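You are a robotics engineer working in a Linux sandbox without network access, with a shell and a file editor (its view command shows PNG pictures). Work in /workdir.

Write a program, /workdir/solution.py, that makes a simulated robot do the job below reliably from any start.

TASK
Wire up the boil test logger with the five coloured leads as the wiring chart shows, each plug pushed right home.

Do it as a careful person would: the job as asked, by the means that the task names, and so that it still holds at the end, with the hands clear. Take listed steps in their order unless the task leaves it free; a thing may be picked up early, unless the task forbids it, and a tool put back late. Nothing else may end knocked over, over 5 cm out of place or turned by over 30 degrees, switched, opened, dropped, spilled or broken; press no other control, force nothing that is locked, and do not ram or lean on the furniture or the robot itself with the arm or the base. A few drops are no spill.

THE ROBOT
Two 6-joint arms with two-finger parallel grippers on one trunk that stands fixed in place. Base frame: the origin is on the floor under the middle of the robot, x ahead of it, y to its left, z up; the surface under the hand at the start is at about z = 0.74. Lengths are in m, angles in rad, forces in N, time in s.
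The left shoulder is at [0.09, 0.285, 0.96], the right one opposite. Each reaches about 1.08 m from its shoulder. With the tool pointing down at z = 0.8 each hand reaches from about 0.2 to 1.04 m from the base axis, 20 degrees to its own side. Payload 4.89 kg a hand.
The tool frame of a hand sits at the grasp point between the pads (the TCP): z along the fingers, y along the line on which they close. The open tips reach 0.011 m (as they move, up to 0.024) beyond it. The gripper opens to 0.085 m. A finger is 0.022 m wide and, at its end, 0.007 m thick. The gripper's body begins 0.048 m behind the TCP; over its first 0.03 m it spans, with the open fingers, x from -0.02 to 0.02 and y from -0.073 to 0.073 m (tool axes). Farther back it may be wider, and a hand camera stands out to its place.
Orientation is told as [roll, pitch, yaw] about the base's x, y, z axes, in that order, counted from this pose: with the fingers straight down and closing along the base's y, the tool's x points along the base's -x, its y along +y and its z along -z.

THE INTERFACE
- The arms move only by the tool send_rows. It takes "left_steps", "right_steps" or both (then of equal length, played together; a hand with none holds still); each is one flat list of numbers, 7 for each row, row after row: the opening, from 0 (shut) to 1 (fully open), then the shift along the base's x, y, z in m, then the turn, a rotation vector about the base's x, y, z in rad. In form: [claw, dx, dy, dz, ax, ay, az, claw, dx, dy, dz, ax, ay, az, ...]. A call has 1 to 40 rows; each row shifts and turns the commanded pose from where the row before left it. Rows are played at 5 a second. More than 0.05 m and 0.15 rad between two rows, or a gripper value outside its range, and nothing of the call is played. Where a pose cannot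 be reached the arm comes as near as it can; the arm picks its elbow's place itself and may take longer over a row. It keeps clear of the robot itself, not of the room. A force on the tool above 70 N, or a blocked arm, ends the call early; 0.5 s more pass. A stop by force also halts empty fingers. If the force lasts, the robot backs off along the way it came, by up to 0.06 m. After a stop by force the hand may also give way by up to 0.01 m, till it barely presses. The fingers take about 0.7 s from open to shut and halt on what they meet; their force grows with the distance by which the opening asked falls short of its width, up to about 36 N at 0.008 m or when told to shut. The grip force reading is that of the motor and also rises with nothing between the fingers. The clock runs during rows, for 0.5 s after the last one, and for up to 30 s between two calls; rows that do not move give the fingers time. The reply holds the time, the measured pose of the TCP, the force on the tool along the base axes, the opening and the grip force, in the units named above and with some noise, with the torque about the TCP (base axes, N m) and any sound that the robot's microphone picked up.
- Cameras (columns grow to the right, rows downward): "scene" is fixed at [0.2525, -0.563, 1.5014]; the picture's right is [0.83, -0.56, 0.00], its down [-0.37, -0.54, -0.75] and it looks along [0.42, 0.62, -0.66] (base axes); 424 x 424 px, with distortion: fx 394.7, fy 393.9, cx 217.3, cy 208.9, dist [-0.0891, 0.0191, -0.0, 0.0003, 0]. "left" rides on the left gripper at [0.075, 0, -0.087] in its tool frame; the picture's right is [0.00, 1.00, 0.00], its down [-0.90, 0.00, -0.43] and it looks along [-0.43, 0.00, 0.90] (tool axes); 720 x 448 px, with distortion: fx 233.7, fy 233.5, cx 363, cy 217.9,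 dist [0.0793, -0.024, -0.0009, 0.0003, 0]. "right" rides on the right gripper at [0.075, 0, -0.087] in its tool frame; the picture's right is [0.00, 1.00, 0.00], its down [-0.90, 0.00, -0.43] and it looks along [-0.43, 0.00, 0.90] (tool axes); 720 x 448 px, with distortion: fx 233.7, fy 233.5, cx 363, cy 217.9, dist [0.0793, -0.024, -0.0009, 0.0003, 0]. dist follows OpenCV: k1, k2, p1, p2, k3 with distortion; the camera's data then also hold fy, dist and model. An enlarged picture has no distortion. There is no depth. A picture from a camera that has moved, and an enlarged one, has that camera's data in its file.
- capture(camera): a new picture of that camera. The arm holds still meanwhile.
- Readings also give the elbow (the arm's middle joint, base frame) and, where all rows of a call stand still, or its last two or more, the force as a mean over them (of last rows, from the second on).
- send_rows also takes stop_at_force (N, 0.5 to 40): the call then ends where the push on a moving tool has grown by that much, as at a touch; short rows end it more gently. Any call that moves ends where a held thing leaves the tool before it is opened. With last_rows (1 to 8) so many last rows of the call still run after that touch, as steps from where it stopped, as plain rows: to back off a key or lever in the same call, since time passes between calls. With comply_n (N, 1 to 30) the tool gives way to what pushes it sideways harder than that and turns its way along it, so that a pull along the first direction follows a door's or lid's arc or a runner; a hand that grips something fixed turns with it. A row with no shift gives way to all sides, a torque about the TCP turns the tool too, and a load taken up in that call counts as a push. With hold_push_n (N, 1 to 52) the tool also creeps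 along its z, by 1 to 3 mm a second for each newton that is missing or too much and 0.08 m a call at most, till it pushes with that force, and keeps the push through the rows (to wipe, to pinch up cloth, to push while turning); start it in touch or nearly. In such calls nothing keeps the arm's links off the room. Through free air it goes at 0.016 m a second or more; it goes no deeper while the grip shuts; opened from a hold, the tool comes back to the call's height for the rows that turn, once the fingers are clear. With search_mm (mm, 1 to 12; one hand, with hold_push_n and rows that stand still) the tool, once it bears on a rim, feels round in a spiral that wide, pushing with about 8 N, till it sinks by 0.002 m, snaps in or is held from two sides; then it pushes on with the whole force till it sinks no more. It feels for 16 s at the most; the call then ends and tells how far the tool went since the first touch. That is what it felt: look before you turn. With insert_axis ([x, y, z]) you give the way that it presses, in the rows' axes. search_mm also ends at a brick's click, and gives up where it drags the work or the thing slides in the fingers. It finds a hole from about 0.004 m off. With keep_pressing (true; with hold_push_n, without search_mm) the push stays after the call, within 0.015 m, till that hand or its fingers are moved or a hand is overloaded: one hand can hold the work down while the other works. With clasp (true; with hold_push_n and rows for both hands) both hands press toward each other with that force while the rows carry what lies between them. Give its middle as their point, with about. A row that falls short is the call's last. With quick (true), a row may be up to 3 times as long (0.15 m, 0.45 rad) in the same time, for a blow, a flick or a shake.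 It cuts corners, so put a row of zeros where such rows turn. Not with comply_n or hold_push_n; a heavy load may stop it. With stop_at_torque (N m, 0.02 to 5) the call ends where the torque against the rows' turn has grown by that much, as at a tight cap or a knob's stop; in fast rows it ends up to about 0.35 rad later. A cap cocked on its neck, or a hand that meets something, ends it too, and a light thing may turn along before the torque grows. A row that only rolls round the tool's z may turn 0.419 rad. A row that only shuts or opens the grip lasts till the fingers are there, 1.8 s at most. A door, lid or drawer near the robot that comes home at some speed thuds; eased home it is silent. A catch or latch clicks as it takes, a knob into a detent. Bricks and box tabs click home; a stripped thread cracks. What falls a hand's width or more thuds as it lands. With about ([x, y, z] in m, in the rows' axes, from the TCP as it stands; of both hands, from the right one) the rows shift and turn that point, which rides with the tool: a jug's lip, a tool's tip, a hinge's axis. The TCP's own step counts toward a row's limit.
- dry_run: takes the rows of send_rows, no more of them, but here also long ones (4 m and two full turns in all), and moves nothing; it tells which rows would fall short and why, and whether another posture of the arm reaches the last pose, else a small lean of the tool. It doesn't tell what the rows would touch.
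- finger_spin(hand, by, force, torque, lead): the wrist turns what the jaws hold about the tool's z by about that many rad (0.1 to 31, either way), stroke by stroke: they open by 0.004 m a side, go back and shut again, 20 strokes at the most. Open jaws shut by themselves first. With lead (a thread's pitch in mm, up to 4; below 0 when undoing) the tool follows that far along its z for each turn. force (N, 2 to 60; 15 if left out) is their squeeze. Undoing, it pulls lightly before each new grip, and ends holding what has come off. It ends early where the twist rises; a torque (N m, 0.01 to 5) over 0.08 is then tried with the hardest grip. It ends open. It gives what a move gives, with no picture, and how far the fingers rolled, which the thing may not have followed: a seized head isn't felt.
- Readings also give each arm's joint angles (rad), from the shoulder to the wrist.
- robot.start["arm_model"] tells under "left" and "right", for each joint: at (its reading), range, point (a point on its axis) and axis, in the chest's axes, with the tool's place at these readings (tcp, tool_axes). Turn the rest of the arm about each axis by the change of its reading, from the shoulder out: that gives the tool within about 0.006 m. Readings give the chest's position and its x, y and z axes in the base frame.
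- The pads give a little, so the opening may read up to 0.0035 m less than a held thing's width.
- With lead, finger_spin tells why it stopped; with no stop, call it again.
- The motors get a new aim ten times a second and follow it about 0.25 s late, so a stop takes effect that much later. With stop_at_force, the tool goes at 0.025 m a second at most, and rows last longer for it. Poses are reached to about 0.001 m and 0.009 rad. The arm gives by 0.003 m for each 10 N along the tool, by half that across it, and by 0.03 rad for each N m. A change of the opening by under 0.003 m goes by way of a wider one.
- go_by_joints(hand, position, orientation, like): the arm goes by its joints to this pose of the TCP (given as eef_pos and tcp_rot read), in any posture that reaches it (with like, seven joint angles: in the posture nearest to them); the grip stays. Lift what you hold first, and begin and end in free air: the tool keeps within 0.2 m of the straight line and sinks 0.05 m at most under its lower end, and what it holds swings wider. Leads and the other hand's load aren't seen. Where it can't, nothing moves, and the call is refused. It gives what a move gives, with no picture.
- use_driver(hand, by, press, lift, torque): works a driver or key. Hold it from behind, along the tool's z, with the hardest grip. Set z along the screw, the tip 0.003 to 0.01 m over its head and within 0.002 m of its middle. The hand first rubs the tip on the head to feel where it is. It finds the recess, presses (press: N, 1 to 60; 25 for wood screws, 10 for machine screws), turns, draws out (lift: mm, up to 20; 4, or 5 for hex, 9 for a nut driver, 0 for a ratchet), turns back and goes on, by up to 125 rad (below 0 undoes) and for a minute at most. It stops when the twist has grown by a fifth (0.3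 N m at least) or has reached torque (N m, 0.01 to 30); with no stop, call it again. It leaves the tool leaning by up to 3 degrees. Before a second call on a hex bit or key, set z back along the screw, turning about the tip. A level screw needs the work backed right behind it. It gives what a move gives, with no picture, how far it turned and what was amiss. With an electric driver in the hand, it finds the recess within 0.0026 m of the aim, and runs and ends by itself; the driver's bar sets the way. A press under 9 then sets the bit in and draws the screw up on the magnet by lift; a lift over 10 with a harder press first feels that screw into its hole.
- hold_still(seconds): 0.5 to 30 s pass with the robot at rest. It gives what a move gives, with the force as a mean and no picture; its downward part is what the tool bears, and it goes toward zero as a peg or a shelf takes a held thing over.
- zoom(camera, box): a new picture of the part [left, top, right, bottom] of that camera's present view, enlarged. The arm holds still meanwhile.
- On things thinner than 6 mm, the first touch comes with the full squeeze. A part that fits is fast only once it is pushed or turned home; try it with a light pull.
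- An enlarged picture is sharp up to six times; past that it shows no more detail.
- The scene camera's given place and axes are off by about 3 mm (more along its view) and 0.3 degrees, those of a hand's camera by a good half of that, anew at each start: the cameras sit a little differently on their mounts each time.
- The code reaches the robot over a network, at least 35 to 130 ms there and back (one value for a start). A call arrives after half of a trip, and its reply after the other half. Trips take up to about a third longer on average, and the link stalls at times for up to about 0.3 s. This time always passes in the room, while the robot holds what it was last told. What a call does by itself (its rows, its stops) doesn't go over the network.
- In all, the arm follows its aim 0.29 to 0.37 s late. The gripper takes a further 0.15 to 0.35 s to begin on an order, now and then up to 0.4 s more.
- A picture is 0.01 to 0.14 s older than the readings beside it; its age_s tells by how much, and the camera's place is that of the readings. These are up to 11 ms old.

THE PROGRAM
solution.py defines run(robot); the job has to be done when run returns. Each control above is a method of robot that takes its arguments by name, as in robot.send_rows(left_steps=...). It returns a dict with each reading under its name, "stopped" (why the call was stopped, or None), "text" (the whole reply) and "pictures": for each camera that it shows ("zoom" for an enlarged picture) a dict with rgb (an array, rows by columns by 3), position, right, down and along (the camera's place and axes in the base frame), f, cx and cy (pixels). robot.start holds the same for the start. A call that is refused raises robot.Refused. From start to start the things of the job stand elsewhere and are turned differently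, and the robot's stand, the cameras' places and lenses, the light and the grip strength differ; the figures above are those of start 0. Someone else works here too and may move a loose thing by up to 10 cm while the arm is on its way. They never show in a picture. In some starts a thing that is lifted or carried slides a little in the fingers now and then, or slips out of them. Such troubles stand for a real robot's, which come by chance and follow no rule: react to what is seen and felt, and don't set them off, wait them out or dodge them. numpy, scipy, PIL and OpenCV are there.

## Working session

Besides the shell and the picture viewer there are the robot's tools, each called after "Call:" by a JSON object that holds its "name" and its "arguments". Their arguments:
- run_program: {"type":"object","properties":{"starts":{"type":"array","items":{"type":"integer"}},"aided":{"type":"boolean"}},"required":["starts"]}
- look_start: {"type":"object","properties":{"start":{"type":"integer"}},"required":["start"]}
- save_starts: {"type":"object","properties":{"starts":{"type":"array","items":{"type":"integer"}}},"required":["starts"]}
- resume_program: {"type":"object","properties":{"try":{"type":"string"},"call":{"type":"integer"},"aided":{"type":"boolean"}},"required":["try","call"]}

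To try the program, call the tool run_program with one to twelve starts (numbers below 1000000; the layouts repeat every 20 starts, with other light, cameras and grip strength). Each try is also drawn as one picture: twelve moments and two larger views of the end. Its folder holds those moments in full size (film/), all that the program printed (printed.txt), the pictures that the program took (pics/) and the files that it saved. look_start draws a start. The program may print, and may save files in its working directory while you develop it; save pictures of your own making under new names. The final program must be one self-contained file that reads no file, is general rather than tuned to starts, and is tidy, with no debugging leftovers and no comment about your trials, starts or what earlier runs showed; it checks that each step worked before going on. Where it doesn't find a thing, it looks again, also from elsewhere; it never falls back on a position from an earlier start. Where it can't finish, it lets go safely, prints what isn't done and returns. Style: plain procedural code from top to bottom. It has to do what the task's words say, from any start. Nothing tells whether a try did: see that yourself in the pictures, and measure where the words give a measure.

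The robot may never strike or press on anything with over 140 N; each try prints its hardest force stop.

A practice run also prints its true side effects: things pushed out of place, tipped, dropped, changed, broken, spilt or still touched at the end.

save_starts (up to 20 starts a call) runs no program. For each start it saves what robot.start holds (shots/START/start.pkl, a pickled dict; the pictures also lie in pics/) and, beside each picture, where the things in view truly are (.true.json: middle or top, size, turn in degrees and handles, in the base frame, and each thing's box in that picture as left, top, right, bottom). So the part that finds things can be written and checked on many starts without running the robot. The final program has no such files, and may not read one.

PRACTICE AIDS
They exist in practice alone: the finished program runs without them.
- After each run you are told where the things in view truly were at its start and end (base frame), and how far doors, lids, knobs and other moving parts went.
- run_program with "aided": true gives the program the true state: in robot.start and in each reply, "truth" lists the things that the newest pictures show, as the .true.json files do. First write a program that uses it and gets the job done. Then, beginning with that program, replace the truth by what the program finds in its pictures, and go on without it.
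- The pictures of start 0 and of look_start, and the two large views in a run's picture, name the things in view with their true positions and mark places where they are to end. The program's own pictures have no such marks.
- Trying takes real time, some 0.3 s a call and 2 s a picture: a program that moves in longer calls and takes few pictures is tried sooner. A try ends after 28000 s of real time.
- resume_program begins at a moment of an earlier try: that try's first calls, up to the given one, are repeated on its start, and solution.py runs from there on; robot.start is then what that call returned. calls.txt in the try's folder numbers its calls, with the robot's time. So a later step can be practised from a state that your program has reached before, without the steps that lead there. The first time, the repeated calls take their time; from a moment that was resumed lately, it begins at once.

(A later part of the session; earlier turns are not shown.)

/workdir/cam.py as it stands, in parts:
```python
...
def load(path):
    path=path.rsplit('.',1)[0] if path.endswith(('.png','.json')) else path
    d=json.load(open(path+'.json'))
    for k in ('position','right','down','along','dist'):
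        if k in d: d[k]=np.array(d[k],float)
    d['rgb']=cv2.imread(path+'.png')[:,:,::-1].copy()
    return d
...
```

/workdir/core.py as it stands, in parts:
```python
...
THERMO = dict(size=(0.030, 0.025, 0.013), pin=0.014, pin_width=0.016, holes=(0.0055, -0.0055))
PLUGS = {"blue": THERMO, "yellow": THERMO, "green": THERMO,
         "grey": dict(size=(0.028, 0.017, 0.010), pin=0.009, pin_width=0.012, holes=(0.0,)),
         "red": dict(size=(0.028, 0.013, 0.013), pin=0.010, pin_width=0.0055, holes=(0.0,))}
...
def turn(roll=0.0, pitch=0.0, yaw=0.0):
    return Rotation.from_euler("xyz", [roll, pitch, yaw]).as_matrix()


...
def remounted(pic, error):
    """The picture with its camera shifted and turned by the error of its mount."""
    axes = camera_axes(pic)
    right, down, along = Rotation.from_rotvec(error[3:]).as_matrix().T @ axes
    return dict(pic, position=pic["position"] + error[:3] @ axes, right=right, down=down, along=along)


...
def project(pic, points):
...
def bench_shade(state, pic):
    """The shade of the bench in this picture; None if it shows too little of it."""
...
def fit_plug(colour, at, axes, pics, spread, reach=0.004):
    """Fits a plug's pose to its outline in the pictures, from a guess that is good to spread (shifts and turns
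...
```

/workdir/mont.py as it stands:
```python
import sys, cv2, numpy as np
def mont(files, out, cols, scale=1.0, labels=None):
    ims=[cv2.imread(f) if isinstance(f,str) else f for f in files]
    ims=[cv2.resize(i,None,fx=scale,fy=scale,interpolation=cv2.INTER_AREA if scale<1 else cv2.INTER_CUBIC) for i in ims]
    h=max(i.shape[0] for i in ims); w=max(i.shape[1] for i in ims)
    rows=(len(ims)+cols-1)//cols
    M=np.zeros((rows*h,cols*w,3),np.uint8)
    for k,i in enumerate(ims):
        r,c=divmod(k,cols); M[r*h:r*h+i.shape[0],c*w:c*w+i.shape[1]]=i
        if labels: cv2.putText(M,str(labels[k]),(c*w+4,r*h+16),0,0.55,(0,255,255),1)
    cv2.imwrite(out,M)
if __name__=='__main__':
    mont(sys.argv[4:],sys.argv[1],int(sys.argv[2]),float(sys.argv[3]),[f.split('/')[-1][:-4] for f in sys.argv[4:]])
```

View /workdir/v/a.png

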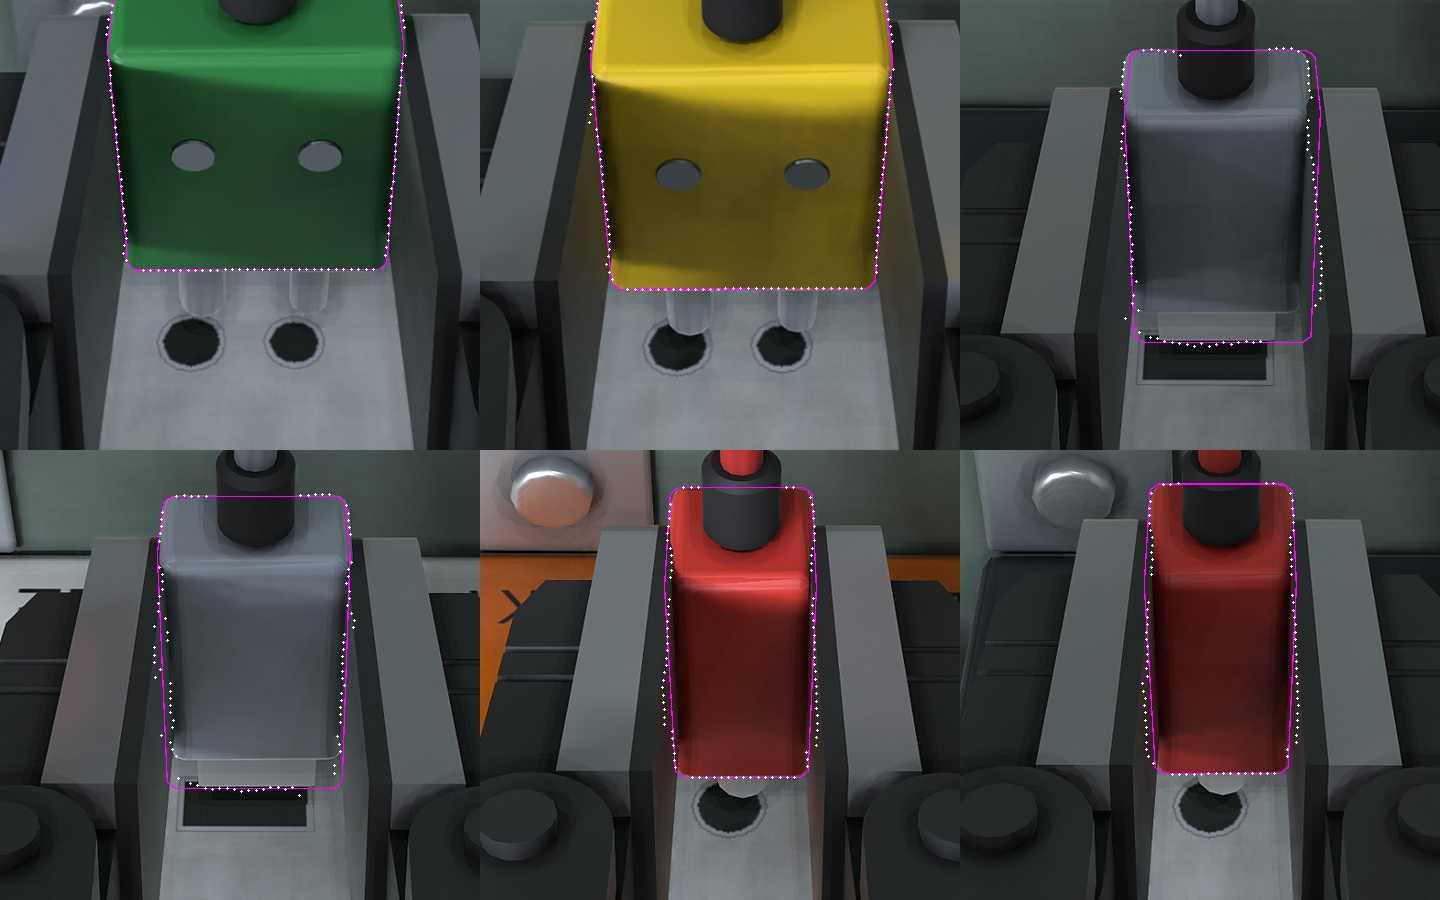

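```bash
cd /workdir && cat > t11.py <<'EOF'
from core import *
import core,cam,glob,json,re,time,sys
from mont import mont
ims=[]
for run in ('007_start0','007_start4'):
    L=json.load(open(f'runs/{run}/log.json')); txt=open(f'runs/{run}/printed.txt').read()
    mounts={l['hand']:np.array(l['mount']) for l in L}; st=dict(origin=np.array(L[0]['origin']),yaw=L[0]['yaw'])
    zs=sorted(glob.glob(f'runs/{run}/pics/*zoom.png'))
    items=re.findall(r'(\w+) (\[\(.*)\n  grip (\S+) .*held \[(.*)\]\n  (\w+) trim',txt)
    for i,(col,pl,w,held,sock) in enumerate(items):
        hand='left' if PLUGS[col] is THERMO else 'right'; k=PLUGS[col]
        P=[cam.load(f) for f in zs[4*i:4*i+4]]
        b=bench_shade(st,P[0]); p=dict(remounted(P[0],mounts[hand]),bench=b)
        c=min(eval(pl),key=lambda c:np.linalg.norm(project(p,np.array(c[0]))-[360,224]))
        at=np.array(c[0]); at[2]=st['origin'][2]-.04+k['size'][2]/2; ax=turn(yaw=np.radians(c[1]))
        a2,x2,q=fit_plug(col,at,ax,[p],np.array([.003,.003,.0001,.001,.001,.1]))
        a3,x3,q3=fit_plug(col,at,ax,[p],np.array([.003,.003,.003,.1,.1,.1]))
        print(run[-1],col[:4],np.round((a2-at)@ax*1e3,1),round(q,2),'|',np.round((a3-at)@ax*1e3,1),Rotation.from_matrix(ax.T@x3).as_rotvec().round(2),round(q3,2))
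        if (run[-1],i) in (('0',0),('0',1),('0',5),('4',5)): ims+=[q['rgb'][:,:,::-1] for q in P[:3]]
mont(ims,'v/a.png',3,0.6)
EOF
python3 t11.py
```

```text
0 gree [0.4 1.8 0. ] 1.0 | [0.1 1.8 0.5] [ 0.    0.02 -0.01] 1.0
0 gree [1.4 0.9 0. ] 0.99 | [0.7 0.9 1. ] [-0.    0.02 -0.01] 0.99
0 blue [0.9 1.8 0. ] 1.0 | [-0.2  1.8  1.5] [-0.    0.02  0.  ] 1.0
0 blue [0.5 1.4 0. ] 1.0 | [-0.4  1.4  1.2] [ 0.    0.02 -0.01] 1.0
0 yell [ 1.3 -0.3  0. ] 1.0 | [ 0.5 -0.3  1. ] [ 0.    0.02 -0.01] 1.0
0 yell [1.3 0.9 0. ] 1.0 | [0.8 0.9 0.7] [ 0.    0.02 -0.  ] 1.0
0 grey [-0.   2.3  0. ] 1.0 | [-0.9  2.3  1.4] [-0.    0.05 -0.  ] 1.0
0 red [1.8 0.8 0. ] 1.0 | [0.5 0.8 1.9] [ 0.    0.04 -0.  ] 1.0
0 red [1.5 0.4 0. ] 1.0 | [-0.   0.4  2.1] [0.   0.05 0.  ] 1.0
4 gree [-0.1  0.7  0. ] 1.0 | [-0.6  0.7  0.7] [-0.    0.02  0.  ] 1.0
4 gree [1.1 2.  0. ] 1.0 | [0.7 2.  0.6] [-0.    0.02 -0.01] 1.0
4 blue [1.  1.2 0. ] 0.89 | [0.3 1.2 1.1] [-0.    0.03  0.01] 0.89
4 blue [1.7 0.9 0. ] 1.0 | [0.5 0.9 1.6] [-0.    0.03 -0.  ] 1.0
4 yell [0.9 0.6 0. ] 1.0 | [-0.3  0.7  1.6] [-0.01  0.03 -0.  ] 1.0
4 yell [0.1 1.  0. ] 0.79 | [-0.7  0.9  1. ] [-0.    0.03 -0.01] 0.8
4 grey [0.9 1.2 0. ] 1.0 | [0.1 1.2 1.2] [-0.01  0.04 -0.  ] 1.0
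4 grey [0.1 1.6 0. ] 1.0 | [-0.6  1.6  1.1] [-0.    0.05 -0.  ] 1.0
4 red [1.2 1.4 0. ] 1.0 | [0.4 1.5 1. ] [0.04 0.02 0.02] 0.99
4 red [1.4 1.7 0. ] 1.0 | [0.5 1.9 1.1] [0.04 0.02 0.02] 1.0
```

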